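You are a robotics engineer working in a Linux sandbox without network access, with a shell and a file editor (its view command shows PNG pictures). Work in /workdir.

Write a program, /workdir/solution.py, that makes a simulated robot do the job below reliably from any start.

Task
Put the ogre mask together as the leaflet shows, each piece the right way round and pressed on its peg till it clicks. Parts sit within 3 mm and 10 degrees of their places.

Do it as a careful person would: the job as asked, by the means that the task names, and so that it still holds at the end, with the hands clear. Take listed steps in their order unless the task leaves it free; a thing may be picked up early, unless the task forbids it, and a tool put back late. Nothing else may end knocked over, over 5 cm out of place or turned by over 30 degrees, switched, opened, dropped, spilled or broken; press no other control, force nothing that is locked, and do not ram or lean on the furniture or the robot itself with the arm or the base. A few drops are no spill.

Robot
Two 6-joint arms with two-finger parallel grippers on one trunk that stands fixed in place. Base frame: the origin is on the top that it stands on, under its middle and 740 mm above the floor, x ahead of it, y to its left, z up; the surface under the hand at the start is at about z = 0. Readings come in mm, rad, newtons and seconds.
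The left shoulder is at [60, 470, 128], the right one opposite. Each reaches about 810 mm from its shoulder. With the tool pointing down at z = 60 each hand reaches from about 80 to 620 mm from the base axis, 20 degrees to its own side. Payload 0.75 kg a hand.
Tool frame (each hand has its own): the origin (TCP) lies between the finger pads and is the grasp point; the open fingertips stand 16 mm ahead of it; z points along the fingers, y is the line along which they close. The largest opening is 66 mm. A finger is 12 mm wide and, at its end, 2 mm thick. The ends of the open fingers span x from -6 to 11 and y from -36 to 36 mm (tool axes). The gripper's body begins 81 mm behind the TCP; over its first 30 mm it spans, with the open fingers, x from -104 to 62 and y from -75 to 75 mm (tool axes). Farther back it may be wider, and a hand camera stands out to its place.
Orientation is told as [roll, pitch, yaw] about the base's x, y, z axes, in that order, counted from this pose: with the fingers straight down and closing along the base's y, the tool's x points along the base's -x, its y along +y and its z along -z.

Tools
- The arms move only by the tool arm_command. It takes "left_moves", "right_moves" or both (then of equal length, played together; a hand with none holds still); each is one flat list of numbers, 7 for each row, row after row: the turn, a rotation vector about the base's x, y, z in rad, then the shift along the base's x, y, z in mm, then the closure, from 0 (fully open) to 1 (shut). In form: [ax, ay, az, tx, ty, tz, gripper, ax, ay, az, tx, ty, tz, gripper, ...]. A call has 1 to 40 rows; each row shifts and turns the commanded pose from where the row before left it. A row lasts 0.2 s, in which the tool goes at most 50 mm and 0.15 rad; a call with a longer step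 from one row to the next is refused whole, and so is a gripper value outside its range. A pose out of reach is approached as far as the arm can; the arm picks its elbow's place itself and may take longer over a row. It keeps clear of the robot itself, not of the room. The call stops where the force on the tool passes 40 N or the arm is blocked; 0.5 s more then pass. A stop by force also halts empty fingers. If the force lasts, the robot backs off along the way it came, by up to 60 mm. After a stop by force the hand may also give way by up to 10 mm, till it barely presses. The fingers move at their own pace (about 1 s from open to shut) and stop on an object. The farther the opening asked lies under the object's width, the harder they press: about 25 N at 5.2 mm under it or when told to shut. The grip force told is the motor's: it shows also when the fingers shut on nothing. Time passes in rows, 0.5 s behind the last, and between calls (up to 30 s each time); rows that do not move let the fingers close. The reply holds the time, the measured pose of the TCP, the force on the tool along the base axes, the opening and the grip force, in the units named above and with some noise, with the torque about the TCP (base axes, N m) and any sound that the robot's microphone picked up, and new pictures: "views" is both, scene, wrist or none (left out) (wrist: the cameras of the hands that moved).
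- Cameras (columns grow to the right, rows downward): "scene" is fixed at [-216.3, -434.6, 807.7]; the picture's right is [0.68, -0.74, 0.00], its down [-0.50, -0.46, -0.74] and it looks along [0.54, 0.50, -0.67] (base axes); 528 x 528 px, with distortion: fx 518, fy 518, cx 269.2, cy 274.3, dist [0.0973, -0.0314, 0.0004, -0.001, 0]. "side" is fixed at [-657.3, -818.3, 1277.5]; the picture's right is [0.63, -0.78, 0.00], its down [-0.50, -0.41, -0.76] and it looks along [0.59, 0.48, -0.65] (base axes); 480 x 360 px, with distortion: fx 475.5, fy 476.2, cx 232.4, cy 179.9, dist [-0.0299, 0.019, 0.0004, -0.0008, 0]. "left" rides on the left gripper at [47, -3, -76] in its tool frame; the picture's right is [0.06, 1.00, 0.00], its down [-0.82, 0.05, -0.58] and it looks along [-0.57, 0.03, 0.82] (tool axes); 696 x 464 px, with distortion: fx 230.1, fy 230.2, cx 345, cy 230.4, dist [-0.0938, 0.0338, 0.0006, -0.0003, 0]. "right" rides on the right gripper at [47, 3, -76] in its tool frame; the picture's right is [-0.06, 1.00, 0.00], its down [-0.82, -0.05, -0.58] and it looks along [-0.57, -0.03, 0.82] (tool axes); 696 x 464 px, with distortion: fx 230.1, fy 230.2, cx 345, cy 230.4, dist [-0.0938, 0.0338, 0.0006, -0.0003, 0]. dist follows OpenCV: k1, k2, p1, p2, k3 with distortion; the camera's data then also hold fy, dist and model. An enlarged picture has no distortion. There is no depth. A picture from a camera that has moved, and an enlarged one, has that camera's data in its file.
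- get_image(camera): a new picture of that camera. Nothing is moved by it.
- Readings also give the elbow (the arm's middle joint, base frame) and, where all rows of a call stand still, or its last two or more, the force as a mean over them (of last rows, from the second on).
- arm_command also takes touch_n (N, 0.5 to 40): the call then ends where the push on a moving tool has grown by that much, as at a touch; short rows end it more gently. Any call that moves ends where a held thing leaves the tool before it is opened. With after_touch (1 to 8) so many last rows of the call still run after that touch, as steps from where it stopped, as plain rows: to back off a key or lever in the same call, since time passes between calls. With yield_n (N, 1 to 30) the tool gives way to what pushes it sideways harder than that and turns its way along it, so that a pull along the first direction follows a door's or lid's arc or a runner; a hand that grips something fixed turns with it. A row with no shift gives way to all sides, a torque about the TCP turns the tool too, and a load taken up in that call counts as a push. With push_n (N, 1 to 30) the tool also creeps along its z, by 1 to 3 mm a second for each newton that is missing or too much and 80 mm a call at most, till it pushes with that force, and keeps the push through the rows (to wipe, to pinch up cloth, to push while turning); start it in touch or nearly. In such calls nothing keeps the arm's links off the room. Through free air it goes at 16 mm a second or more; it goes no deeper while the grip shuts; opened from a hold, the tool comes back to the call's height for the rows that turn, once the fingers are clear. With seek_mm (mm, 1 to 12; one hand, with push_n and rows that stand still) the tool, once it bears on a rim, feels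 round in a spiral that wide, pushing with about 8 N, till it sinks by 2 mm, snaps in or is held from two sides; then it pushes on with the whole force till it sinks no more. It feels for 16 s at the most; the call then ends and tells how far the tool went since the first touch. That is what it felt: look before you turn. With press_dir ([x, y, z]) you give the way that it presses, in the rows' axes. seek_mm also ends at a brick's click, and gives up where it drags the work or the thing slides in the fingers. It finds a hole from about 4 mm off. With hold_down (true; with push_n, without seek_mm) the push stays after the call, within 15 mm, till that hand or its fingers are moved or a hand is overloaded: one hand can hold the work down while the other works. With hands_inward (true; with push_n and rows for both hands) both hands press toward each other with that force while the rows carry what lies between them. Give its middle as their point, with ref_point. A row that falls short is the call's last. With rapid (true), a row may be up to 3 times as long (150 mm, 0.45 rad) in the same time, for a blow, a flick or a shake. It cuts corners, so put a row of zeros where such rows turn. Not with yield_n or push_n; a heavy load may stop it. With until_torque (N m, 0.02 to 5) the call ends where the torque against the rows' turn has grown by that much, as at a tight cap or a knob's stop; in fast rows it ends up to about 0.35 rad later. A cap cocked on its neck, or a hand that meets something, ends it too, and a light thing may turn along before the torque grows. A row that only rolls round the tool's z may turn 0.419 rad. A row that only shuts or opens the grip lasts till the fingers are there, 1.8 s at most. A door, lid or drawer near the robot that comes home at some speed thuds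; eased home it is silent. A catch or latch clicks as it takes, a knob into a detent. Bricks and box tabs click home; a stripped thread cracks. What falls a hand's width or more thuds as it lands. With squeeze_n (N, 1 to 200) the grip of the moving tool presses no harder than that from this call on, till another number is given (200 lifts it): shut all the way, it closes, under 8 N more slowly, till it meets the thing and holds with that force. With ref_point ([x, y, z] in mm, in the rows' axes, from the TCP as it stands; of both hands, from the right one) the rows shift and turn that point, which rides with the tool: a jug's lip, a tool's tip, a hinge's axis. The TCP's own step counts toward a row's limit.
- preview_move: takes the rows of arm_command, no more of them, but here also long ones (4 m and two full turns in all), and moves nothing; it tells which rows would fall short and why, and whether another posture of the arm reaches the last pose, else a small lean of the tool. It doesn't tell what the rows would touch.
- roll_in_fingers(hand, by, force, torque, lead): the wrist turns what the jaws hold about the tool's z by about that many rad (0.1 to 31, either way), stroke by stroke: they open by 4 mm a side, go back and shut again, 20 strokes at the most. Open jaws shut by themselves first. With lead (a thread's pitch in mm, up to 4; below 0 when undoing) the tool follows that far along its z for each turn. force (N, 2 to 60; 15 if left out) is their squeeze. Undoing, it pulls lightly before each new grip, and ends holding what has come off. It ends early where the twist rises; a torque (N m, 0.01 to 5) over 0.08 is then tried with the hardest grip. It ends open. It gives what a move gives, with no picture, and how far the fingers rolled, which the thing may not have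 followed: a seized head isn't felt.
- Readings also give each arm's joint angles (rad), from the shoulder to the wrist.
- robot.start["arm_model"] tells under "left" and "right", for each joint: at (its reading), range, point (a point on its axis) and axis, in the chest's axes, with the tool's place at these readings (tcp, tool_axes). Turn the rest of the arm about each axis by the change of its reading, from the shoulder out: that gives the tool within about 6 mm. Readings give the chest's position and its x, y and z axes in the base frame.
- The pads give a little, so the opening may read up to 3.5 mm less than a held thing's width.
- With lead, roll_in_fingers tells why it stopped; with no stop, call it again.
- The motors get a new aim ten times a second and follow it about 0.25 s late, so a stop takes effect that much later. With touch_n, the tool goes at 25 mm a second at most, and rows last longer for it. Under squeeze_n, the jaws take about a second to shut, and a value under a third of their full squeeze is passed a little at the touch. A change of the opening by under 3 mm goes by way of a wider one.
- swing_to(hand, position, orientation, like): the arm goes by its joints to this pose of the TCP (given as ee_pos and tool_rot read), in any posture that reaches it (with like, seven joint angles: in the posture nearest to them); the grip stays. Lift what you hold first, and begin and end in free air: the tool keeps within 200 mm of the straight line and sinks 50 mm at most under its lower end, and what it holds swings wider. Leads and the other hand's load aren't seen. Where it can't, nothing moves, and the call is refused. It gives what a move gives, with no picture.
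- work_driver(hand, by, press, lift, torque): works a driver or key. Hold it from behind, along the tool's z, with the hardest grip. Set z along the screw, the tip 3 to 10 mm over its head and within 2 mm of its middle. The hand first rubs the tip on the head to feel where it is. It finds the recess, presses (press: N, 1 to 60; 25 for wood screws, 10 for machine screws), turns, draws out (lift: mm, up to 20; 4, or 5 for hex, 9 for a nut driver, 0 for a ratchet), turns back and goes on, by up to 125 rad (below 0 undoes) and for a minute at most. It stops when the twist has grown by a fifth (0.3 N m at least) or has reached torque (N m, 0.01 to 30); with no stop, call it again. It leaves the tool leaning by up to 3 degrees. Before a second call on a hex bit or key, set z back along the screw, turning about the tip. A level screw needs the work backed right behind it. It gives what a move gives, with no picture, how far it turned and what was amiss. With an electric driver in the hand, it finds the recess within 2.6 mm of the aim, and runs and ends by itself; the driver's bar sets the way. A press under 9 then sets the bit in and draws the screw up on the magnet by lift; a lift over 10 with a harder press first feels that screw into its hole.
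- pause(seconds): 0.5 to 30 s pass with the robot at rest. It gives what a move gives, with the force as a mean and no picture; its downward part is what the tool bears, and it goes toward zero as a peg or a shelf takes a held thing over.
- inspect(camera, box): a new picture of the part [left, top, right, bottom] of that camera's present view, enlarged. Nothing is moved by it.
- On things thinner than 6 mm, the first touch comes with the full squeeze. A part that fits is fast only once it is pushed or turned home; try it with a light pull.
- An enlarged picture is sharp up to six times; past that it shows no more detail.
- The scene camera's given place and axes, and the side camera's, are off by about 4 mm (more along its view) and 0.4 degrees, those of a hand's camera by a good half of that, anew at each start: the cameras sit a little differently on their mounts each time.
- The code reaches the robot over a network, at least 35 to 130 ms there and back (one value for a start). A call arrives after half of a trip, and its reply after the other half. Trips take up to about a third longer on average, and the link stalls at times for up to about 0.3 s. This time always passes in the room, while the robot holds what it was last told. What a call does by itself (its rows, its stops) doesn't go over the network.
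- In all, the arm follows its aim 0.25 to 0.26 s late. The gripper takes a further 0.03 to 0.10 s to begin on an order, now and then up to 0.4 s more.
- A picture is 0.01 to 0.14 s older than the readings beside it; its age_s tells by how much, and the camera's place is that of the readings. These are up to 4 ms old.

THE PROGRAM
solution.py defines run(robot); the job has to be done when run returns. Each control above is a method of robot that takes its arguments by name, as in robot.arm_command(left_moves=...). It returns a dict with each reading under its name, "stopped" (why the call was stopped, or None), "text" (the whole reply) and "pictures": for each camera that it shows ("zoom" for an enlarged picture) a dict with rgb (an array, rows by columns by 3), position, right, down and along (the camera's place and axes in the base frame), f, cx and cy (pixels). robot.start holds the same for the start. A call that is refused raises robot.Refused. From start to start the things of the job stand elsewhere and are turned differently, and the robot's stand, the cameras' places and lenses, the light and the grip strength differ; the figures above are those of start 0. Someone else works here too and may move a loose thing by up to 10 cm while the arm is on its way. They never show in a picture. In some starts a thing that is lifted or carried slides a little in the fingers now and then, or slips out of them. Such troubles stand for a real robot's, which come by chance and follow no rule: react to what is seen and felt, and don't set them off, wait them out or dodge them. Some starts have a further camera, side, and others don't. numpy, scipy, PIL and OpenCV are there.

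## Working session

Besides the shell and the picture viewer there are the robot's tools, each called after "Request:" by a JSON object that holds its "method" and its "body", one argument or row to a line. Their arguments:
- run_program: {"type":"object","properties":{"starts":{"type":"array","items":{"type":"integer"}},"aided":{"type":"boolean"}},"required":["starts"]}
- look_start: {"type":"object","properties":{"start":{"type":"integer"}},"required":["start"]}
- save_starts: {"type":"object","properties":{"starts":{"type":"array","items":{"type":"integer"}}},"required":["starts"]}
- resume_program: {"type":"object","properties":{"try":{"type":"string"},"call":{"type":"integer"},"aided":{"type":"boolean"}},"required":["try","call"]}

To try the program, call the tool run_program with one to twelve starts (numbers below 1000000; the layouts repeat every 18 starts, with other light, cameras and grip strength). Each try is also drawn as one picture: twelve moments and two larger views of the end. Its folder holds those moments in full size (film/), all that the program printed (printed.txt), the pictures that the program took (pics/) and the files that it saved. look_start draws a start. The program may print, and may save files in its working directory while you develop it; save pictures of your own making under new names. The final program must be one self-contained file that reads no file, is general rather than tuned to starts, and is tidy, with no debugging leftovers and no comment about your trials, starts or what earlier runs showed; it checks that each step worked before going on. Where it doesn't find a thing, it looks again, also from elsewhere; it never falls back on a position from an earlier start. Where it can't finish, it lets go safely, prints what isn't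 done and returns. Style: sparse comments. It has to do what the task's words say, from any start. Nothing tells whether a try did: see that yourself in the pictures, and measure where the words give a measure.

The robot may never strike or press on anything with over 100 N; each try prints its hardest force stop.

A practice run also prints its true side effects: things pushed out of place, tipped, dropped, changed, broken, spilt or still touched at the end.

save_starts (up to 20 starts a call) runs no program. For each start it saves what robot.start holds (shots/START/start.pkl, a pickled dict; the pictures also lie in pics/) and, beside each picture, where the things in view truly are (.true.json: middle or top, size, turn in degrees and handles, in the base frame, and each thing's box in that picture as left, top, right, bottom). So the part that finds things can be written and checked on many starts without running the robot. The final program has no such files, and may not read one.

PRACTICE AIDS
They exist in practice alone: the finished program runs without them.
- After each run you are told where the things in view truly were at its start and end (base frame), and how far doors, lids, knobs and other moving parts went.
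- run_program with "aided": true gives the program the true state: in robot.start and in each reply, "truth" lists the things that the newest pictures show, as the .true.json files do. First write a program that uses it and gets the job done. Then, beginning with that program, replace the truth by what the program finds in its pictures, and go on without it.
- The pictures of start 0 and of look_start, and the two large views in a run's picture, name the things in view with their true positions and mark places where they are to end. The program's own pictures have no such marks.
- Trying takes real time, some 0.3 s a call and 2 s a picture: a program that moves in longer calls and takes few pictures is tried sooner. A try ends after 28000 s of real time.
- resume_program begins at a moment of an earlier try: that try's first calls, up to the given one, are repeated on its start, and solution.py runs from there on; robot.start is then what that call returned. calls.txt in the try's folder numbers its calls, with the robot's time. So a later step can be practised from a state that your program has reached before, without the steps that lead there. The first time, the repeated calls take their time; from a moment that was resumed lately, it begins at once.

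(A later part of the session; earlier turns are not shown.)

```bash
cd /workdir && cat src/g_hand.py
```

```text
JOINT_ERROR = np.radians([1, 0.7, 0.7, 3.5, 3.5, 3])
BASE_ERROR = np.array([8.0, 8.0, 2.0])
MOUNT_ERROR = np.array([2, 2, 2, 0.004, 0.004, 0.004])
LOCAL_ERROR = np.array([0.8, 0.8, 0.8, 0.003, 0.003, 0.003])
STIFFNESS = np.array([200, 500, 420, 40, 70, 20]) * 1000.0
FINGER_SHAPE = np.array([(0, y * side, z) for side in (1, -1) for y, z in ((25, 5), (55, 50))], float)
HAND_SHAPE = np.array([(x, y * side, z) for z in (95, 128) for side in (1, -1) for x, y in (
    (22, 75), (-22, 75), (0, 45), (-62, 22), (-35, 22), (60, 22), (106, 15))], float)
HOVER = 60


def clearance(points):
    """How far points are from the robot's pole and bases, the leaflet and the room's sides."""
    x, y, z = np.moveaxis(points, -1, 0)
    pole = np.hypot(x + 0.35 * np.maximum(z - 70, 0), y) - np.interp(z, [35, 100], [47, 24])
    bases = np.maximum(np.hypot(x - 60, abs(y) - 470) - np.interp(z, [25, 60], [115, 70]), z - 190)
    leaflet = np.max([0.88 * (505 + 0.16 * y + 0.53 * z - x), y - 105, z - 275], 0)
    sides = np.minimum(770 - x, np.maximum(200 - x, 555 - y))
    return np.min([pole, bases, leaflet, sides], 0)


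class Arm(Drive):
    """An arm whose true pose is estimated. Its errors are offsets of the joints and of its
    base, the seat of its camera, and a small rest that changes as it moves."""

    def __init__(self, robot, side, belief):
        self.belief = belief
        self.slots = belief.add(np.zeros(21), np.r_[JOINT_ERROR, BASE_ERROR, MOUNT_ERROR, LOCAL_ERROR])
        self.q = np.zeros(6)
        super().__init__(robot, side)
        self.lens = View(robot.start['pictures'][side])
        self.mount = inv(self.place(self.q)) @ self.lens.read
        self.knows_fingers = self.parked = False
        self.held, self.hold, self.free_load = None, np.eye(4), 3.0

    def note(self, reply):
        before = self.q
        super().note(reply)
        self.first_view = None
        keep = np.exp(-norm(self.q - before) / 0.6 - 0.01)
        self.belief.loosen(self.slots[15:], LOCAL_ERROR * np.sqrt(1 - keep ** 2), keep)

    def errors(self, x=None):
        return (self.belief.x if x is None else x)[self.slots]

    def grip(self, x=None):
        e = self.errors(x)
        m = self.place(self.q + e[:6])
        return pose(m[:3, 3] + e[6:9] + e[15:18], e[18:]) @ pose(-m[:3, 3]) @ m

    def camera(self, x=None):
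        """The camera's pose in the grip's frame."""
        e = self.errors(x)
        return self.mount @ pose(e[9:12], e[12:15])

    def eye(self, x=None):
        return self.grip(x) @ self.camera(x)

    def angles(self, target):
        """The readings at which the grip would truly be at a pose, or None."""
        e = self.errors()
        q = self.solve(pose(target[:3, 3] - e[6:9] - e[15:18], -e[18:]) @ pose(-target[:3, 3]) @ target)
        return None if q is None else q - e[:6]

    def effort(self, target, rise=HOVER + 12, floor=25):
        """How awkward a pose is; infinite if the arm can't take it and rise from it."""
        if self.angles(lifted(target, rise)) is None:
            return np.inf
        q = self.angles(target)
        if q is None:
            return np.inf
        shape = np.vstack([FINGER_SHAPE, HAND_SHAPE])
        room = min(clearance(carry(target, shape)).min(), clearance(carry(self.place(q), shape)).min() + 5,
                   carry(target, HAND_SHAPE)[:, 2].min() - floor)
        if room < 0:
            return np.inf
        roll = abs(q[5])
        return 0.3 * roll + 4 * max(0, roll - 2.6) + 3 * norm(lean_of(target)) + (max(0, 30 - room) / 12) ** 2

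    def go(self, target, pace=40):
        q = self.angles(target)
        check(q is not None, 'a place is out of reach')
        self.drive(q, pace)

    def rise(self, target, height):
        """The angles for a pose that is raised to a height, or as far toward it as the arm reaches."""
        lowest = min(target[2, 3], carry(target, HAND_SHAPE)[:, 2].min() - 10)
        for lift in np.linspace(max(0, height - lowest), 0, 8):
            q = self.angles(lifted(target, lift))
            if q is not None:
                return q
        return None

    def in_the_open(self, q):
        """The angles that bring the hand far enough from the pole and the leaflet to turn."""
        m = start = self.place(q)
        for _ in range(8):
            if clearance(carry(m, (0, 0, 100))) > 125:
                break
            m = pose(np.r_[20 * unit((300, 100) - m[:2, 3]), 0]) @ m
        if m is start:
            return q
        moved, found = self.refine(q, m)
        return np.r_[moved[:5], q[5]] if found else q

    def travel(self, target, height):
        """Goes up, across with the fingertips at least at that height, and down to a pose."""
        self.parked = False
        goal, up = self.angles(target), self.rise(self.grip(), height)
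        check(goal is not None, 'a place is out of reach')
        up = self.q if up is None or abs(up[5] - self.q[5]) > 1 else up
        over = self.rise(target, height)
        route = [up, over]
        if abs(over[5] - up[5]) > 0.6:
            route = [up, self.in_the_open(up), self.in_the_open(over), over]
        for q in route + [goal]:
            if abs(q - self.q).max() > 0.015:
                self.drive(q, 30 if self.held else 45)

    def slope(self, point):
        """How a point of the room that rides with the grip shifts and turns with each joint."""
        _, points, axes = self.links(self.q + self.errors()[:6])
        return np.hstack([np.cross(axes, point - points), axes])

    def correct(self, error, point, fine):
        """Takes out a small error at a point. The stickier joints stay still where they can,
        at the price of a slight lean."""
        weights = np.array([1, 1, 1, 15, 15, 60])
        slope, free = self.slope(point) * weights, np.ones(6, bool)
        least = {1: 0.04 if fine else 0.01, 0: 0.015 if fine else 0.005, 2: 0.002, 3: 0.0012, 4: 0.0012, 5: 0.005}
        change = np.linalg.solve(slope.T, error * weights)
        for joint, limit in least.items():
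            if abs(change[joint]) < limit:
                free[joint], change[joint] = False, 0
                change[free] = np.linalg.lstsq(slope[free].T, error * weights, rcond=None)[0]
        self.step(change, 1 + int(max(norm(error[:3]) / 5, norm(error[3:]) / 0.08)))

    def error(self, target):
        """The shift and turn that would bring the grip, or what it holds, to a pose."""
        return gap(self.grip() @ self.hold, target)

    def advance(self, error, fine):
        """One correcting step; False if it was meant to go down and mostly didn't."""
        before = (self.grip() @ self.hold)[:3, 3]
        self.correct(error, before, fine)
        sunk = before[2] - (self.grip() @ self.hold)[2, 3]
        if error[2] < -2.5 and sunk > -0.7 * error[2]:
            self.free_load = max(self.load, (self.free_load + self.load) / 2, 1.0)
        return error[2] >= 0 or sunk > -0.4 * error[2]

    def descend(self, target, within, level=1.0):
        """Comes down in short steps till the grip, or what it holds, is at a pose or touches
        something. Gives the height that is left."""
        for _ in range(30):
            error = self.error(target)
            height, off = -error[2], norm(error[:2])
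            if abs(height) < level and off < within and abs(error[5]) < 0.015 * max(1, within):
                break
            if abs(height) < level or (height > 0 and off > 2 * within + 0.4 * height):
                error[2] = 0
            elif height > 3:
                error[2] = -max(0.6 * height, 3)
            if not self.advance(error, abs(height) < 8) and self.load > self.free_load + 6:
                self.relax()
                break
            within *= 1.02
        return -self.error(target)[2]

    def push(self, target, floor):
        """Goes down a peg till it clicks, sticks, or is `floor` above the pose."""
        snaps, within, sinking = self.snaps, 0.55, True
        for _ in range(45):
            error = self.error(target)
            height, force = -error[2], self.load - self.free_load
            if self.snaps > snaps or height < floor or (not sinking and force > (4 if height > 5 else 20)):
                break
            if not sinking and force > 4:
                self.bear_down(3)
                continue
            if height > PEG_HEIGHT + 0.8 and norm(error[:2]) > within:
                error[2], within = 0, 1.05 * within
            else:
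                error[2] = -1.7
            sinking = self.advance(error, True)
        self.relax()

    def bear_down(self, force):
        """Adds about so many newtons straight down at the grip, or at what it holds."""
        aim = self.aim - force * self.slope((self.grip() @ self.hold)[:3, 3])[:, 2] / STIFFNESS
        self.send([aim, aim])

    def set_width(self, width):
        closure = float(np.clip(1 - width / 66, 0, 1))
        if abs(closure - self.closure) > 0.01:
            self.closure = closure
            self.send([self.aim])

    def let_go(self, width):
        self.held, self.hold = None, np.eye(4)
        self.set_width(width)

    def picture(self, points=None, margin=0):
        """A picture, enlarged to these points of the room if some are given."""
        if points is None:
            view = View(self.robot.get_image(camera=self.side)['pictures'][self.side])
        else:
            seen = carry(inv(self.eye()), points)
            uv = np.clip(self.lens.pixel(seen), 0, self.lens.size)
            low, high = uv.min(0), uv.max(0)
            half = (high - low) / 2 + margin * self.lens.f / max(seen[:, 2].mean(), 30)
            half = self.lens.size / 2 * np.clip((2 * half / self.lens.size).max(), 1 / 6, 1)
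            centre = np.clip((low + high) / 2, half, self.lens.size - half)
            box = [int(v) for v in np.r_[centre - half, centre + half]]
            view = View(self.robot.inspect(camera=self.side, box=box)['pictures']['zoom'])
        self.first_view = self.first_view or (self.place(self.q), view.read)
        place, read = self.first_view  # the arm may creep while it stands
        self.q = self.refine(self.q, view.read @ inv(read) @ place, 3)[0]
        return view

    def cover(self, view):
        """The pixels that the fingers and what they hold may hide."""
        hidden = finger_cover(view, inv(self.camera()), self.width)
        if self.held:
            view.cover_piece(hidden, PIECES[self.held], inv(self.camera()) @ self.hold)
        return widen(hidden, 2)

    def find_fingers(self):
        """Learns the camera's seat from the open fingertips."""
        view = self.picture(carry(self.grip(), [(0, -48, 10), (0, 48, 10)]))
        fit = fit_model(self.width, view, inv(self.camera()), view.blank(), [4, 4, 4, 1e-3, 1e-3, 1e-3],
                        [(1.2, 5), (0.6, 4), (0.3, 3)])
        self.knows_fingers = fit.share > 0.7 and self.belief.update(
            lambda x: (self.camera(x) @ fit.place)[:3, 3], self.slots, fit.firmness[:3, :3], 0.04 * np.eye(3))

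    def see_held(self, view=None):
        """Finds how the piece sits in the fingers, for it may have slid or swung. False if that isn't clear."""
        check(self.width > 6, 'the piece is not in the fingers')
        model = PIECES[self.held]
        view = view or self.picture(carry(self.grip() @ self.hold, model.corners()), 8)
        hidden = finger_cover(view, inv(self.camera()), self.width)
        swings = self.held != 'jewel'  # that one looks the same however it leans

        def trial(slide):
            fit = fit_bodies([(model, slide @ self.hold, hidden)], view, inv(self.camera()),
                             [3, 1, 2, 0.012, 0.12 if swings else 0.003, 0.05], [(0.8, 5), (0.5, 4), (0.5, 4), (0.3, 3)])
            return fit.share, self.camera() @ fit.place @ slide @ self.hold

        share, hold = trial(np.eye(4))
        if share < 0.65:
            slides = [pose((x, 0, z), (0, swing, 0)) for x in (-8, -4, 0, 4, 8) for z in (-3, 0)
                      for swing in ((-0.25, 0, 0.25) if swings else (0,))]
            other = max(map(trial, slides), key=lambda result: result[0])
            share, hold = other if other[0] > share + 0.08 else (share, hold)
        self.hold = hold if share > 0.45 else self.hold
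        return share > 0.45
```

```bash
cd /workdir && cat src/h_scene.py
```

```text
# ---------------------------------------------------------------- the scene

# The leaflet's order, with each socket's place on the mask.
STEPS = [('nose', (0, 0, 0)), ('eye', (34.1, 26, 0)), ('eye', (-34.1, 26, 0)), ('diadem', (0, 87.9, 0)),
         ('eyebrow', (36, 57, 0)), ('eyebrow', (-36, 57, 0)), ('mouth', (0, -72.1, 0)), ('moustache', (0, -38, 0)),
         ('ear ornament', (89.8, 8, EAR_LEVEL)), ('ear ornament', (-89.8, 8, EAR_LEVEL)), ('jewel', (0, 90.9, 15))]

# Each piece's width, and the (x, y, z, yaw) at which the fingertips hold it so that they
# clear the pieces that are on the mask by then.
GRASPS = {'nose': (52, [(0, 2.3, 6, 0)]), 'eye': (30, [(0, 0, 4.2, 0)]), 'diadem': (45, [(0, 9.4, 5.5, 0)]),
          'eyebrow': (15.6, [(0, 1.7, 7.5, 0)]), 'mouth': (26.5, [(0, -1.5, 6.5, 0)]),
          'moustache': (20.5, [(28, -2.2, 8, -0.06), (-28, -2.2, 8, np.pi + 0.06)]),
          'ear ornament': (25.4, [(0, 0, 12, np.pi / 2)]), 'jewel': (20, [(0, 0, 3.5, 0)])}

# These leave the fingers no room at their seats: they are let go on the peg and then pressed.
CRAMPED = ('moustache', 'ear ornament')

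PARKING = {'left': flat(270, 350, 230, -0.5), 'right': flat(300, -350, 200, 0.4)}
TABLE = (0, 760, -340, 480)

# Where the cameras look over the table: (arm, x, y, distance, yaw).
STATIONS = [('left', 340, 170, 360, -1.57), ('left', 340, 20, 360, -1.57), ('left', 360, 320, 360, -1.57),
            ('left', 160, 190, 300, -0.3), ('left', 560, 240, 300, 0), ('right', 170, -70, 300, 0.3),
            ('right', 420, -60, 300, 0.3), ('left', 360, 230, 300, 0), ('right', 280, -250, 300, 1.57),
            ('right', 250, 60, 300, 1.57), ('left', 200, 330, 280, -2.2), ('left', 560, 380, 280, -0.8),
            ('right', 300, -460, 300, 0)]


class Scene:
    """What is known of the mask and the pieces, and the ways of looking at them."""

    def __init__(self, robot):
        self.belief = Belief()
        self.arms = {side: Arm(robot, side, self.belief) for side in PARKING}
        self.mask, self.loose, self.mounted = None, [], []
        self.fallen = set()  # kinds that may lie socket up, which a single view doesn't tell

    def travel(self, arm, target):
        """Moves a hand over everything on the table, once the other one is out of the way."""
        for other in self.arms.values():
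            if other is not arm:
                self.park(other)
        way = np.linspace(arm.grip()[:2, 3], target[:2, 3], 20)
        foot, reach = 0, 50
        if arm.held:
            points = carry(arm.grip() @ arm.hold, PIECES[arm.held].rings()) - arm.grip()[:3, 3]
            foot, reach = points[..., 2].min(), max(norm(points[..., :2]).max(), 30) + 10
        over_mask = self.mask is None or self.obstacles(level=25).query(way)[0].min() < reach
        arm.travel(target, (75 if over_mask else 45) - foot)

    def park(self, arm):
        if not arm.parked:
            arm.travel(PARKING[arm.side], 110)
            arm.parked = True

    def look_at(self, arm, point, distance, yaw, aside=0):
        """Brings a point into the part of the camera's view that the fingers leave free."""
        def aimed(turn, pitch):
            m = flat(*point, yaw + turn) @ pose(turn=(0, pitch, 0)) @ pose((44.6 - distance / 5, aside, distance - 92))
            return arm.effort(m, 0) + 3 * abs(turn), m

        effort, target = cheapest(aimed(turn, pitch) for turn in (0, -0.4, 0.4, -0.9, 0.9)
                                  for pitch in (0, -0.25, -0.5, -0.7))
        try:
            check(effort < np.inf, 'there is no such view')
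            self.travel(arm, target)
        except Setback:
            return False
        return True

    def cover_mounted(self, view, mask, but=None):
        """The pixels that the mounted pieces may hide of the mask, or of one of them."""
        hidden = view.blank()
        for name, seat in self.mounted:
            if but is None or (norm(seat[:3, 3] - but[1][:3, 3]) > 1 and seat[2, 3] + PIECES[name].top > but[1][2, 3] + 1):
                view.cover_piece(hidden, PIECES[name], mask @ seat)
        return widen(hidden, 2)

    def cover_known(self, arm, view):
        """The pixels that the fingers and the known pieces may hide."""
        camera = inv(arm.eye())
        known = self.cover_mounted(view, camera @ self.mask.place())
        for thing in self.loose:
            view.cover_piece(known, thing.model, camera @ thing.place())
        return arm.cover(view) | widen(known, 3)

    def fit_mask(self, view, guess, hidden, slack, steps):
        """Fits the mask together with the pieces that are on it."""
        bodies = [(MASK, np.eye(4), hidden | peg_cover(view, guess) | self.cover_mounted(view, guess))]
        bodies += [(PIECES[entry[0]], entry[1], hidden | self.cover_mounted(view, guess, entry))
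                   for entry in self.mounted]
        return fit_bodies(bodies, view, guess, slack, steps)

    def search_mask(self, arm, view):
        """Finds the mask anywhere in a picture."""
        hidden = arm.cover(view)
        plan = Plan(view, arm.eye(), hidden, (-50, 620, -420, 280), FACE_Z, 4.0)
        best = Fit(None)
        for half in (0, np.pi):
            _, x, y, yaw = plan.match(MASK, np.array([285, -70]), 230, half + np.arange(15) * np.pi / 15)
            fit = Fit(inv(arm.eye()) @ flat(x, y, FACE_Z, yaw))
            for steps in ([(3, 6), (2, 5), (1.3, 5)], [(1.3, 5), (0.9, 4), (0.7, 3)]):
                fit = self.fit_mask(view, fit.place, hidden, [20, 20, 20, 0.1, 0.1, 0.1], steps)
            best = max(best, fit, key=lambda f: f.share)
        if best.share < 0.55 or best.count < 80:
            return False
        if self.mask is None or norm(twist(inv(arm.eye() @ best.place) @ self.mask.place())[5:]) > 0.3:
            seen = arm.eye() @ best.place
            self.mask = Thing(self.belief, 'mask', flat(*seen[:2, 3], FACE_Z, yaw_of(seen)), 60)
        return self.mask.learn(arm, best)

    def see_mask(self, arm, view):
        """Finds the mask in a picture, near where it is believed to be."""
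        fit = self.fit_mask(view, inv(arm.eye()) @ self.mask.place(), arm.cover(view),
                            [5, 5, 4, 0.02, 0.02, 0.04], FINE + [(0.4, 3)])
        return fit.share > 0.6 and fit.count > 60 and self.mask.learn(arm, fit)

    def find_mask(self):
        arm = self.arms['right']
        for x, y, yaw in ((280, -100, 1.0), (280, -100, 0), (300, 30, 1.5), (280, -230, 1.5), (180, -100, 2.2)):
            if self.look_at(arm, (x, y, FACE_Z), 330, yaw) and self.search_mask(arm, arm.picture()):
                return
        raise Setback('the mask is not to be seen')

    def calibrate(self):
        """Learns each arm's errors by looking at the mask from several sides."""
        for arm in self.arms.values():
            self.park(arm)
            arm.find_fingers()
        self.find_mask()
        for side, yaws in (('right', (2.2, 0, 1.2)), ('left', (-1.2, -2, -0.4))):
            arm, seen = self.arms[side], 0
            for yaw in yaws:
                if self.look_at(arm, self.mask.place()[:3, 3], 230, yaw):
                    if seen or self.search_mask(arm, arm.picture()):
                        view = arm.picture(carry(self.mask.place(), MASK.corners()), 10)
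                        seen += self.see_mask(arm, view) or self.search_mask(arm, view)
                    if not arm.knows_fingers:
                        arm.find_fingers()
            check(seen, 'the %s camera cannot make out the mask' % side)

    def fit_piece(self, arm, view, name, place):
        return fit_model(PIECES[name], view, inv(arm.eye()) @ place, arm.cover(view), [6, 6, 3, 0.02, 0.02, 0.15], FINE)

    def spot_pieces(self, arm, view):
        """Adds the pieces on the table that a picture shows and that aren't known yet."""
        hidden = self.cover_known(arm, view) | mask_cover(view, inv(arm.eye()) @ self.mask.place())
        plan = Plan(view, arm.eye(), hidden, TABLE, 10, 2.0)
        for middle, reach, colours in plan.blobs():
            if middle[0] < 25 or clearance(np.r_[middle, 0]) < 0:
                continue
            guesses = [(name, flat(x, y, 0, yaw)) for score, x, y, yaw, name
                       in plan.identify(middle, reach, colours)[:3] if score > 0.15]
            if guesses:
                close = arm.picture(np.vstack([carry(place, PIECES[name].corners()) for name, place in guesses]), 8)
                fit, name, place = max(((self.fit_piece(arm, close, *guess), *guess) for guess in guesses),
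                                       key=lambda result: result[0].share)
                piece = Thing(self.belief, name, place, 20)
                if fit.share > 0.56 and fit.count > 25 and name not in self.fallen and piece.learn(arm, fit):
                    self.loose = [other for other in self.loose
                                  if norm(other.place()[:2, 3] - piece.place()[:2, 3]) > 16] + [piece]

    def survey(self, enough):
        """Looks over the table from one place after another, till enough is found."""
        for side, x, y, distance, yaw in STATIONS:
            if enough():
                break
            arm = self.arms[side]
            if self.look_at(arm, (x, y, 0), distance, yaw):
                self.spot_pieces(arm, arm.picture())

    def count(self, name):
        return sum(piece.name == name for piece in self.loose)

    def see_piece(self, arm, piece, roughly):
        """Makes sure of a piece's place. If it has gone, looks round for it."""
        model, guesses = piece.model, [piece.place()]
        view = arm.picture() if roughly else arm.picture(carry(piece.place(), model.corners()), 12)
        if roughly:
            x, y = piece.place()[:2, 3]
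            plan = Plan(view, arm.eye(), arm.cover(view), (x - 120, x + 120, y - 120, y + 120), 10, 1.5)
            turns = np.linspace(-0.24, 0.24, 5) if model.period else np.zeros(1)
            _, x, y, yaw = plan.match(model, np.array([x, y]), 25, yaw_of(piece.place()) + turns)
            guesses.append(flat(x, y, 0, yaw))
        fit = max((self.fit_piece(arm, view, piece.name, guess) for guess in guesses), key=lambda fit: fit.count)
        if not (fit.share > 0.52 and fit.count > 20 and piece.learn(arm, fit)):
            self.loose.remove(piece)
            self.look_round(arm, piece.place()[:2, 3])
            raise Setback('the %s is not where it was' % piece.name)

    def look_round(self, arm, point):
        if self.look_at(arm, (*point, 0), 300, yaw_of(arm.grip())):
            self.spot_pieces(arm, arm.picture())

    def odd_spot(self, arm, view, name, wood, refuted):
        """The point that most looks like an unknown piece of this colour, or None."""
        camera = inv(arm.eye())
        points = np.dstack(np.meshgrid(np.arange(0, 700, 4.0), np.arange(-620, 520, 4.0), 8.0))
        points[..., 2] += FACE_Z * (lookup(MASK.depth, MASK.texel(carry(inv(self.mask.place()), points)[..., :2])) > 0)
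        odd = evidence(view, wood, [PIECES[name].colour], camera @ self.mask.place(), self.cover_known(arm, view))
        seen = carry(camera, points)
        score = lookup(cv2.GaussianBlur(np.maximum(odd, 0), (0, 0), 3), view.pixel(seen))
        sight = np.linspace(points, arm.eye()[:3, 3], 12)
        score *= (clearance(sight).min(0) > 14) * np.clip(2.6 - norm(seen) / 250, 0, 1)
        for point in refuted:
            score *= norm(points - point) > 45
        return points.reshape(-1, 3)[score.argmax()] if score.max() > 0.25 else None

    def study(self, arm, name, point, wood):
        """The pose of a piece that lies anyhow near a point, from views all round it; None if it isn't there."""
        model, looks = PIECES[name], []
        bearing = np.arctan2(*(point - arm.points[0])[1::-1])
        for turn, aside in ((-0.7, 105), (0.7, 105), (0.7, -105), (-0.7, -105)):
            if self.look_at(arm, point, 175, bearing + turn, aside) or self.look_at(arm, point, 175, bearing, aside / 2):
                view = arm.picture([point], model.radius + 25)
                looks.append((view, arm.eye(), self.cover_known(arm, view)))
        return find_pose(model, looks, point, wood, self.mask.place()) if len(looks) > 1 else None

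    def find_stray(self, name, near):
        """The pose of a piece that has fallen. It is first looked for near a point."""
        nearer = lambda xy: 'right' if norm(xy - self.arms['right'].points[0, :2]) < 570 else 'left'
        stations = [] if near is None else [(nearer(near), *near, 300, yaw) for yaw in (1.4, -1.4)]
        refuted = []
        for side, x, y, distance, yaw in stations + STATIONS:
            arm = self.arms[side]
            if self.look_at(arm, (x, y, 0), distance, yaw):
                view = arm.picture()
                wood = wood_colour(view, arm.cover(view))
                point = self.odd_spot(arm, view, name, wood, refuted)
                if point is not None:
                    place = self.study(self.arms[nearer(point[:2])], name, point, wood)
                    if place is not None:
                        return place
                    refuted.append(point)
        raise Setback('no %s is to be seen' % name)

    def obstacles(self, but=None, level=0):
        """A tree of the points, seen from above, of all that stands higher than a level."""
        face, ears = ([np.c_[size * outline, np.full(len(outline), z)] for size in (0.3, 0.55, 0.8, 1)]
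                      for outline, z in ((MASK.rim[::4], 0), (oval(0, 10, 109, 50, 60), EAR_LEVEL)))
        pegs = [np.add(socket, [(-5, 0, PEG_HEIGHT), (5, 0, PEG_HEIGHT)]) for _, socket in STEPS]
        mounted = [carry(seat, PIECES[name].rings()[[1, 8], ::4]).reshape(-1, 3) for name, seat in self.mounted]
        points = [carry(self.mask.place(), np.vstack(face + ears + pegs + mounted))]
        points += [carry(piece.place(), piece.model.rings()[1, ::4]) for piece in self.loose if piece is not but]
        points = np.vstack(points)
        return cKDTree(points[points[:, 2] > min(level, 45), :2])
```

```bash
cd /workdir && cat src/i_handling.py
```

```text
# ---------------------------------------------------------------- handling

def opening(name):
    return min(GRASPS[name][0] + 17, 66)


def fingers(width):
    """Points of the grip's frame that the open fingers take up, up to the height of a piece."""
    return [(x, side * (width / 2 + y), z) for side in (1, -1) for x in (-7, 7) for y, z in ((0, 0), (10, 15))]


def footprint(name, grasp):
    return carry(grasp, fingers(opening(name)))


def crowding(room):
    return (np.maximum(0, 14 - room) / 5) ** 2


def symmetries(model):
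    return np.arange(0, 6.2, model.period or np.pi / 6)


def holds(name):
    """The (point, closing axis, width, depth) by which a piece can be held however it lies."""
    model, (width, [(_, y, _, yaw), *_]) = PIECES[name], GRASPS[name]
    turns = [yaw] if model.period else np.arange(12) * np.pi / 12
    ways = [((0, y, model.wall / 2), (-np.sin(turn), np.cos(turn), 0), width, 4) for turn in turns]
    if name == 'nose':
        ways.append(((0, -11, model.wall / 2), (1, 0, 0), 43, 4))
    if model.period:
        ways.append(((0, y, model.top / 2), (0, 0, 1), model.top + 16 * (name == 'diadem'), 0))
    return [(point, side * np.array(axis), *rest) for point, axis, *rest in ways for side in (1, -1)]


class Handling(Scene):
    """Picks pieces up and puts them down. `lost` is where a piece was last known to be
    that is neither on the mask nor known to lie upright on the table."""

    def __init__(self, robot):
        super().__init__(robot)
        self.misses, self.lost = [], None

    def missed(self, arm, target):
        return sum(side == arm.side and norm(gap(m, target) * (1, 1, 1, 60, 60, 60)) < 12 for side, m in self.misses)

    def pick_effort(self, arm, name, place, grasp, obstacles):
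        room = obstacles.query(carry(place, footprint(name, grasp))[:, :2])[0].min()
        return arm.effort(place @ grasp) + crowding(room) + 2 * self.missed(arm, place @ grasp)

    def mounting_grasps(self, name, seat):
        """The (effort, grasp) with which the right hand could bring a piece to its seat."""
        turns = (0, np.pi) if PIECES[name].period else (0, np.pi, 0.45, np.pi - 0.45, -0.45, np.pi + 0.45)
        turns = (0,) if name == 'moustache' else turns  # its socket has to be on the camera's side
        grasps = [flat(x, y, z, yaw + turn) for x, y, z, yaw in GRASPS[name][1] for turn in turns]
        options = [(self.arms['right'].effort(self.mask.place() @ seat @ grasp), grasp) for grasp in grasps]
        return sorted([option for option in options if option[0] < np.inf], key=lambda option: option[0])

    def plan_mounting(self, name, place, grasps, obstacles):
        """The least effort with which the right hand picks a piece up for mounting, the turn
        by which the piece's frame is to be taken, and the grasp."""
        arm, model = self.arms['right'], PIECES[name]
        return cheapest((effort + self.pick_effort(arm, name, place @ flat(0, 0, 0, turn), grasp, obstacles), turn, grasp)
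                        for effort, grasp in grasps[:4 if model.period else 1] for turn in symmetries(model))

    def carrying_grasps(self, arm, piece, obstacles):
        """The (effort, grasp) with which a hand could move a piece, leaning if it has to."""
        width, [(_, y, z, yaw), *_] = GRASPS[piece.name]
        round_one, options = not piece.model.period, []
        for turn in np.arange(0, 6.2, np.pi / 6 if round_one else np.pi):
            for pitch in (0, 0.2, -0.2, 0.4, -0.4, 0.55, -0.55):
                for roll in (0,) if round_one else (0, 0.17, -0.17, 0.33, -0.33):
                    height = max(min(z, 5), 2 + abs(np.sin(roll)) * (width / 2 + 4))
                    grasp = flat(0, y, height, yaw + turn) @ pose(turn=(roll, pitch, 0))
                    effort = self.pick_effort(arm, piece.name, piece.place(), grasp, obstacles)
                    options.append((effort + abs(roll) * width / 3, grasp))
        return sorted([option for option in options if option[0] < np.inf], key=lambda option: option[0])

    def free_place(self, arm, name, start, grasp, grasps, obstacles):
        """The (effort, place) at which a hand can best leave a piece for the right one."""
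        model, right = PIECES[name], self.arms['right']
        xy = np.dstack(np.meshgrid(np.arange(90, 460, 12), np.arange(-330, 130, 12))).reshape(-1, 2)
        xy = xy[norm(xy - right.points[0, :2]) < 565]
        outline = np.vstack([model.rings()[0, ::6], footprint(name, grasp), footprint(name, grasps[0][1])])
        options = []
        for turn in (0, -0.5, 0.5, -1.1, 1.1):
            turned = flat(0, 0, 0, yaw_of(start) + turn)
            points = carry(turned, outline) * (1, 1, 0) + np.c_[xy, 0 * xy[:, 0]][:, None]
            room = np.minimum(obstacles.query(points[..., :2])[0], clearance(points) - 25).min(1)
            wrist = np.c_[xy, np.full(len(xy), HOVER + 12)] + carry(turned @ grasp, (0, 0, WRIST))
            stretch = norm(wrist - arm.points[1])
            cost = (crowding(room - 12) + 0.5 * abs(turn) + norm(xy - start[:2, 3]) / 400
                    + np.maximum(0, np.maximum(stretch - 20, norm(xy - right.points[0, :2])) - 540) / 25
                    + np.maximum(0, 150 - norm(xy)) / 40 + 100 * (stretch > 592) + 100 * (room < 4))
            for i in np.argsort(cost)[:8:4]:
                place = flat(*xy[i], 0) @ turned
                effort = cost[i] + arm.effort(place @ grasp)
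                if effort < 100:
                    options.append((effort + min(self.plan_mounting(name, place, grasps, obstacles)[0], 50), place))
        return cheapest(options, (np.inf, None))

    def take(self, arm, name, place):
        """Shuts the fingers on a piece."""
        hold = inv(arm.grip()) @ place
        arm.set_width(0)
        check(arm.width > 6, 'the fingers missed the %s' % name)
        arm.held, arm.hold, self.lost = name, hold, place[:2, 3]
        self.misses.pop()

    def pick(self, arm, piece, grasp):
        self.misses.append((arm.side, piece.place() @ grasp))
        self.travel(arm, lifted(piece.place() @ grasp, HOVER))
        arm.set_width(opening(piece.name))
        self.see_piece(arm, piece, True)
        arm.go(lifted(piece.place() @ grasp, 27), 15)
        self.see_piece(arm, piece, False)
        check(arm.descend(piece.place() @ grasp, 1.2) < 3, 'the fingers came down on something')
        piece.unsettle(5)
        self.take(arm, piece.name, piece.place())
        self.loose.remove(piece)
        arm.hold = pose((0, -(arm.hold @ grasp)[1, 3], 0)) @ arm.hold
        arm.go(lifted(arm.grip(), 25), 15)
        check(arm.see_held() and arm.width < 1.15 * GRASPS[piece.name][0] + 2,
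              'the %s sits oddly in the fingers' % piece.name)

    def put_down(self, arm, place):
        self.travel(arm, lifted(place, 25) @ inv(arm.hold))
        seen = arm.see_held()
        height = arm.descend(lifted(place, -1), 3, 1.5)
        name, place = arm.held, arm.grip() @ arm.hold
        self.lost = place[:2, 3]
        if seen and height < 7 and tilt_of(place) < 0.2:
            self.loose.append(Thing(self.belief, name, flat(*self.lost, 0, yaw_of(place)), 5))
            self.lost = None
        arm.let_go(arm.width + 13)
        arm.go(lifted(arm.grip(), 45), 15)

    def set_aside(self, arm):
        """Leaves the held piece, as it hangs, at a free place within the right hand's reach."""
        grip = arm.grip() if tilt_of(arm.grip()) < 0.6 else flat(*arm.grip()[:3, 3], yaw_of(arm.grip()))
        foot = carry(grip @ arm.hold, PIECES[arm.held].rings())[..., 2].min()
        across = flat(0, 0, 5, GRASPS[arm.held][1][0][3])
        level = flat(*(grip @ arm.hold)[:2, 3], foot, yaw_of(grip) - yaw_of(across))
        _, place = self.free_place(arm, arm.held, level, inv(level) @ grip, [(0, across)], self.obstacles())
        check(place is not None, 'there is no room to put the %s down' % arm.held)
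        self.put_down(arm, place @ inv(level) @ grip @ arm.hold)

    def bring_near(self, piece, grasps):
        """Moves a piece to where the right hand can take it well; False if there is no such way."""
        obstacles = self.obstacles(piece)
        for arm in self.arms.values():
            best = np.inf, None, None
            for effort, grasp in self.carrying_grasps(arm, piece, obstacles)[:8]:
                if effort + 2.5 < best[0]:
                    further, place = self.free_place(arm, piece.name, piece.place(), grasp, grasps, obstacles)
                    best = cheapest([best, (effort + further, grasp, place)])
            if best[0] < np.inf:
                self.pick(arm, piece, best[1])
                self.put_down(arm, best[2])
                check(self.lost is None, 'the %s did not come down flat' % piece.name)
                return True
        return False

    def fetch(self, name, seat):
        """Ends with a piece of this kind in the right hand, and gives the grasp."""
        grasps = self.mounting_grasps(name, seat)
        check(grasps, 'the peg for the %s is out of reach' % name)
        pieces = sorted([piece for piece in self.loose if piece.name == name], key=lambda piece: piece.place()[1, 3])
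        effort, turn, grasp, piece = cheapest(
            (*self.plan_mounting(name, piece.place(), grasps, self.obstacles(piece)), piece) for piece in pieces)
        if effort > 5 and self.bring_near(piece, grasps):
            piece = self.loose[-1]
            effort, turn, grasp = self.plan_mounting(name, piece.place(), grasps, self.obstacles(piece))
        check(effort < np.inf, 'the %s is out of reach' % name)
        self.belief.x[piece.slots[2]] += turn
        self.pick(self.arms['right'], piece, grasp)
        return grasp

    def stray_grips(self, arm, name, place):
        """The (effort, grip's pose, width) with which a hand could take a piece that lies anyhow."""
        on_table, options = self.obstacles(), []
        beside = self.obstacles(level=carry(place, (0, 0, PIECES[name].wall / 2))[2] - 4)
        for point, axis, width, depth in holds(name):
            x, y, z = place[:3, :3] @ axis
            rolls = [np.clip(z, -0.25, 0.25)] + [-0.3, 0.3] * bool(PIECES[name].period)
            for roll, pitch in product(rolls * bool(abs(z) < 0.75), (0, 0.3, -0.3, -0.55, 0.68)):
                grip = flat(*carry(place, point), np.arctan2(-x, y)) @ pose(turn=(roll, 0, 0))
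                grip = grip @ pose(turn=(0, pitch, 0)) @ pose((0, 0, -depth))
                tips = carry(grip, fingers(width + 12))
                grip = lifted(grip, max(0, 2 - tips[:, 2].min()))
                hand = carry(grip, HAND_SHAPE)
                if on_table.query(hand[hand[:, 2] < 70, :2])[0].min(initial=99) > 20:
                    effort = arm.effort(grip, HOVER, 0) + crowding(beside.query(tips[:, :2])[0].min())
                    options.append((effort + 25 * abs(z - roll) + 3 * self.missed(arm, grip), grip, width))
        return [option for option in options if option[0] < np.inf]

    def rightings(self, name, place, grip, width):
        """The (effort, grip's pose) at which the right hand could let go so that the piece tips
        onto its base. The last ones only lay the piece ready for a leaning grasp."""
        model, hold = PIECES[name], inv(grip) @ place
        edge = (model.outline @ unit(-hold[2, :2])).max()
        options, body = [], carry(hold, model.rings()[:, ::4])
        for lean in np.arange(0, 1.7, 0.13):
            tilt = abs(tilt_of(hold) - lean)
            risk = 12 / (1 + np.exp((np.arctan2(edge, 0.45 * model.top) - tilt) / 0.15))
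            options.append((risk + 2 * tilt + lean, pose(turn=(lean, 0, 0)) @ flat(0, 0, 0, np.arctan2(*hold[:2, 2]))))
        for yaw in (1.57, -1.57):
            m = flat(0, 0, 0, yaw - yaw_of(grip)) @ pose(-grip[:3, 3]) @ grip
            options.append((22 + 3 * (m @ hold)[1, 2], m))
        for effort, m in options:
            touching = -carry(m, body)[..., 2].min()
            lowest = min(carry(m, HAND_SHAPE)[:, 2].min() - 10, carry(m, fingers(width + 6))[:, 2].min())
            fall = max(0, -lowest - touching)
            yield effort + fall / 15, pose((320, min(-380, self.mask.place()[1, 3] - 240), touching + fall)) @ m

    def move_stray(self, name, place):
        """One move toward getting a fallen piece upright: the right hand turns it, or the left brings it near."""
        arm = self.arms['right']
        plans = sorted(((effort + further, grip, width, end) for effort, grip, width in self.stray_grips(arm, name, place)
                        for further, end in self.rightings(name, place, grip, width)), key=lambda plan: plan[0])
        plan = next((plan for plan in plans if arm.effort(plan[3], HOVER, -10) < np.inf), None)
        if plan is None:
            arm = self.arms['left']
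            plan = cheapest((*option, None) for option in self.stray_grips(arm, name, place))
        check(plan, 'the fallen %s is out of reach' % name)
        _, grip, width, end = plan
        self.misses.append((arm.side, grip))
        self.travel(arm, lifted(grip, 45))
        arm.set_width(width + 12)
        arm.go(lifted(grip, 22), 15)
        check(arm.descend(grip, 1.5) < 6, 'the fingers came down on something')
        self.take(arm, name, place)
        arm.go(lifted(arm.grip(), 30), 15)
        if end is None:
            return self.set_aside(arm)
        self.travel(arm, lifted(end, 25))
        arm.descend(lifted(end, -1) @ arm.hold, 4, 1.5)
        self.lost = end[:2, 3]
        arm.let_go(arm.width + 8)
        arm.go(lifted(arm.grip() @ pose((0, 0, 35)), 10), 15)
        arm.set_width(66)

    def retrieve(self, name, seat):
        """Finds a lost piece and lays it upright on the table, unless it sits on its peg: True then."""
        self.fallen.add(name)
        for _ in range(4):
            place, self.lost = self.find_stray(name, self.lost), None
            offset = inv(self.mask.place() @ seat) @ place
            if norm(offset[:2, 3]) < 3.5 and offset[2, 3] < 6 and tilt_of(offset) < 0.2:
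                return True
            if tilt_of(place) < 0.25 and place[2, 3] < 2.5:
                self.loose.append(Thing(self.belief, name, flat(*place[:2, 3], 0, yaw_of(place)), 5))
                return False
            self.lost = place[:2, 3]
            self.move_stray(name, place)
            if self.lost is None:
                return False
        raise Setback('the %s cannot be laid upright' % name)
```

```bash
cd /workdir && cat src/j_job.py; cat st.py; cat sd.py
```

```text
# ---------------------------------------------------------------- the job

class Job(Handling):
    """The left hand brings far pieces within the right hand's reach; that one mounts them."""

    def __init__(self, robot):
        super().__init__(robot)
        self.troubles, self.unheard = (Setback, robot.Refused, np.linalg.LinAlgError), 0

    def see_both(self, arm):
        """Measures the held piece and the mask in one picture; False if the mask has gone."""
        aside = np.clip(0.5 * (inv(arm.grip()) @ self.mask.place())[1, 3], -35, 35)
        view = arm.picture(carry(arm.grip(), [(-75, aside - 60, -20), (75, aside + 60, -20), (-75, aside + 60, -20)]))
        check(arm.see_held(view), 'the %s sits oddly in the fingers' % arm.held)
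        return self.see_mask(arm, view)

    def line_up(self, arm, seat, grasp):
        """Brings the held piece just above its peg."""
        goal = lambda height: lifted(self.mask.place() @ seat, height)
        for _ in range(4):
            slid = twist(arm.hold @ grasp)
            check(abs(slid[0]) < 6 and abs(slid[2]) < 4 and norm(slid[3:5]) < 0.24, 'the piece has slid in the fingers')
            if abs(arm.error(goal(25))[:3] / (6, 6, 18)).max() > 1:
                self.travel(arm, goal(45) @ inv(arm.hold))
                if not self.see_both(arm):
                    self.find_mask()
                    continue
                arm.go(goal(24) @ inv(arm.hold), 15)
            arm.descend(goal(PEG_HEIGHT + 5), 1.2, 1.5)
            if not self.see_both(arm):
                self.find_mask()
            elif norm(arm.error(goal(PEG_HEIGHT + 5))[:3]) < 5:
                return
        raise Setback('the piece cannot be brought over its peg')

    def latched(self):
        """How many pieces have clicked home and not come loose again."""
        return sum(arm.snaps - arm.pops for arm in self.arms.values()) + self.unheard

    def slip_on(self, arm, name, seat, grasp):
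        """Ends with the held piece on its peg."""
        before = self.latched()
        for shift in [(0, 0), (0, 0), (0, 0), (0.9, 0), (-0.9, 0), (0, 0.9), (0, -0.9)]:
            self.line_up(arm, seat, grasp)
            target = self.mask.place() @ seat @ pose((*shift, 0))
            arm.descend(lifted(target, PEG_HEIGHT + 2.5), 1.0)
            arm.push(target, 4.9 if name in CRAMPED or inv(arm.hold)[2, 3] < 1.2 else -3)
            self.mask.unsettle(1.5)
            if self.latched() > before:
                return
            if self.see_both(arm):
                error = arm.error(self.mask.place() @ seat)
                if norm(error[:2]) < 2 and -error[2] < 5.8:
                    return
            arm.go(lifted(arm.grip(), 8 + max(0, 8 + arm.error(target)[2])), 10)
            if self.latched() > before:
                arm.descend(target, 3)
                return
        raise Setback('the %s does not go on its peg' % name)

    def press(self, arm, name, seat):
        """Presses a piece that sits on its peg with the shut fingertips."""
        top = PIECES[name].height(np.zeros((1, 1, 2)))[0, 0]
        if name == 'diadem':
            top += PIECES['jewel'].top if len(self.mounted) == len(STEPS) else PEG_HEIGHT
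        point = (0, {'moustache': -2, 'diadem': 3}.get(name, 0), top)
        spot = lambda turn: self.mask.place() @ seat @ flat(*point, turn)
        now = yaw_of(inv(self.mask.place() @ seat) @ arm.grip())
        turn = min(now + np.arange(-3, 4) * np.pi / 4, key=lambda turn: arm.effort(spot(turn)) + 2 * abs(turn - now))
        self.travel(arm, lifted(spot(turn), 30))
        arm.set_width(0)
        check(self.see_mask(arm, arm.picture()), 'the mask is not where it was')
        arm.descend(lifted(spot(turn), 5), 1.0, 1.5)
        arm.push(spot(turn), -4)
        self.mask.unsettle(2)
        arm.go(lifted(arm.grip(), 45), 15)

    def offset(self, arm, view, entry):
        """How far a mounted piece in a picture is shifted and turned from its seat; None if it isn't seen."""
        name, seat = entry
        mask = inv(arm.eye()) @ self.mask.place()
        hidden = arm.cover(view) | self.cover_mounted(view, mask, entry)
        lean = 0.003 if name == 'jewel' else 0.05
        fit = fit_model(PIECES[name], view, mask @ seat, hidden, [3, 3, 2, lean, lean, 0.15], FINE)
        return twist(inv(mask @ seat) @ fit.place) if fit.share > 0.5 and fit.count > 15 else None

    def look_at_seat(self, arm, entry):
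        view = arm.picture(carry(self.mask.place() @ entry[1], oval(0, 0, 70, n=8) @ np.eye(2, 3)))
        if not self.see_mask(arm, view):
            self.find_mask()
            view = arm.picture(carry(self.mask.place(), MASK.corners()))
        return self.offset(arm, view, entry)

    def secure(self):
        """Presses till no click is missing. A neighbour that has come loose goes first."""
        newest, *near = sorted(self.mounted, key=lambda entry: norm(entry[1][:3, 3] - self.mounted[-1][1][:3, 3]))[:4]
        for spare, entries in ((1, near), (0, [newest, newest] + near)):
            for name, seat in entries:
                if self.latched() + spare < len(self.mounted):
                    self.press(self.arms['right'], name, seat)
        self.unheard += len(self.mounted) - self.latched()

    def mount(self, name, seat, grasp):
        arm = self.arms['right']
        self.slip_on(arm, name, seat, grasp)
        self.lost = (self.mask.place() @ seat)[:2, 3]
        arm.let_go(arm.width + 3.5)
        arm.go(lifted(arm.grip(), 50), 12)
        offset = self.look_at_seat(arm, (name, seat))
        check(offset is not None or self.latched() > len(self.mounted), 'the %s has come off' % name)
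        self.mounted.append((name, seat if offset is None else seat @ flat(0, 0, 0, offset[5])))
        self.lost = None

    def recover(self):
        """Ends with both hands empty and raised."""
        for arm in self.arms.values():
            if arm.held and arm.width > 6 and self.latched() <= len(self.mounted):
                self.set_aside(arm)
            elif arm.held:
                self.lost = arm.grip()[:2, 3]
            if arm.grip()[2, 3] < 75 or arm.held:
                arm.let_go(max(arm.width + 4, 66 * (1 - arm.closure)))
                arm.drive(arm.rise(arm.grip(), 85), 15)

    def persist(self, work, tries):
        """Does a piece of work, beginning again after a setback. Gives the last trouble, if any."""
        trouble = None
        for _ in range(tries):
            try:
                if trouble:
                    self.recover()
                return work()
            except self.troubles as setback:
                trouble = setback
        return trouble

    def prepare(self):
        self.calibrate()
        names = [name for name, _ in STEPS]
        self.survey(lambda: all(self.count(name) >= names.count(name) for name in PIECES))

    def do_step(self, name, seat):
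        self.survey(lambda: self.lost is not None or self.count(name) or name in self.fallen)
        if (self.lost is not None or not self.count(name)) and self.retrieve(name, seat):
            self.mounted.append((name, seat))
        else:
            self.mount(name, seat, self.fetch(name, seat))

    def review(self):
        """Looks at the whole mask from several sides, till every piece has been seen in its place."""
        arm, unseen = self.arms['right'], list(STEPS)
        for yaw in (0.3, 1.7, 2.6, -0.8):
            if unseen and self.look_at(arm, self.mask.place()[:3, 3], 220, yaw):
                view = arm.picture(carry(self.mask.place(), MASK.corners()), 35)
                if self.see_mask(arm, view) or self.search_mask(arm, view):
                    offsets = [self.offset(arm, view, (name, pose(socket))) for name, socket in unseen]
                    unseen = [step for step, offset in zip(unseen, offsets) if offset is None or norm(offset[:3]) > 3
                              or (PIECES[step[0]].period and norm(offset[3:]) > np.radians(10))]
        check(not unseen, 'not seen in place: ' + ', '.join(name for name, _ in unseen))
        check(not self.unheard, 'a click was not heard')

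    def finish(self):
        for arm in self.arms.values():
            self.park(arm)


def run(robot):
    job = Job(robot)
    trouble = job.persist(job.prepare, 3)
    for name, socket in STEPS:
        trouble = trouble or job.persist(lambda: job.do_step(name, pose(socket)), 8) or job.persist(job.secure, 3)
    job.persist(job.recover, 3)
    trouble = trouble or job.persist(job.review, 1)
    job.persist(job.finish, 3)
    if trouble:
        left = [name for name, _ in STEPS[len(job.mounted):]]
        print('Not done: %s (%s).' % (', '.join(left) or 'the last check', trouble))
    else:
        print('The mask is put together.')
from sd import *
import sys,time
from multiprocessing import Pool
_f=vis.fit_all_round; LOG=[]
def f(m,l,p,k): r=_f(m,l,p,k); LOG.append((k,r)); return r
vis.fit_all_round=f
def one(a):
    run,k=a; E=studies(run)[k]; e=E[-1]; m=PIECES[e['name']]; looks=[]; LOG.clear()
    for x in E:
        v=view_of(run,x['i']); s,arm=scene_of(x); looks.append((v,arm.eye(),s.cover_known(arm,v)))
    T=sorted((t for x in E for t in x['truth']),key=lambda t:norm(t['centre'][:2]-e['point'][:2]))
    t0=time.process_time(); p=find_pose(m,looks,e['point'],e['wood'],e['mask']) if len(looks)>1 else None
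    near=T and norm(T[0]['centre'][:2]-e['point'][:2])<70
    got=None if p is None else np.degrees(tilt_of(p))
    ok=(got is None) if not near else got is not None and abs(got-T[0]['tilt'])<15 and norm(carry(p,m.corners().mean(0))-T[0]['centre'])<17
    tops=sorted([(r[0],np.degrees(tilt_of(r[1]))) for k_,r in LOG if k_==[3,2]],reverse=True)
    return f"{'ok ' if ok else 'BAD'} {run[4:]} {k} {e['name']} true {T[0]['tilt'] if near else None} got {got and round(got)} n{len([1 for k_,r in LOG if k_==[4]])} t{time.process_time()-t0:.0f} "+' '.join(f'{a:.2f}/{b:.0f}' for a,b in tops[:4])
if __name__=='__main__':
    cv2.setNumThreads(1); jobs=[]
    for run in sorted(p[8:-4] for p in glob.glob('v/study_*.pkl')):
        S=studies(run); seen={}
        for k,E in enumerate(S):
            n=E[0]['name']; seen[n]=seen.get(n,0)+1
            if seen[n]<=int(sys.argv[1]) and (len(sys.argv)<3 or n in sys.argv[2:]): jobs.append((run,k))
    with Pool(2) as P:
        for r in P.imap(one,jobs): print(r,flush=True)
from dbg import *
import vis
_L={}
def files(run):
    if run not in _L:
        L=pickle.load(open(f'runs/{run}/log.pkl','rb'))
        F=sorted((f for f in glob.glob(f'/workdir/runs/{run}/pics/*.png') if '/000_' not in f),key=lambda f:int(f.split('/')[-1].split('_')[0]))
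        _L[run]={i:({k:v for k,v in list(L[i]['pictures'].values())[0].items() if k!='jpg'},f) for i,f in zip([i for i,d in enumerate(L) if i and d['pictures']],F)}
    return _L[run]
def view_of(run,i):
    p,f=files(run)[i]; return View({**p,'rgb':cv2.imread(f)[...,::-1].copy()})
class FArm:
    held=None
    def __init__(s,e): s.e=e; s.width=e['width']; s.side=e['side']
    def eye(s): return s.e['eye']
    def camera(s): return s.e['cam']
    cover=Arm.cover
class FThing:
    def __init__(s,n,p): s.name=n; s.model=PIECES.get(n,MASK); s.p=p
    def place(s): return s.p
def scene_of(e):
    s=Scene.__new__(Scene); s.mask=FThing('mask',e['mask']); s.mounted=e['mounted']; s.loose=[FThing(*t) for t in e['loose']]; return s,FArm(e)
def entries(run): return pickle.load(open(f'v/study_{run}.pkl','rb'))
def studies(run):
    out=[]; last=None
    for e in entries(run):
        if e['fn']=='study':
            if last is None or last['fn']!='study': out.append([])
            out[-1].append(e)
        last=e
    return out
```

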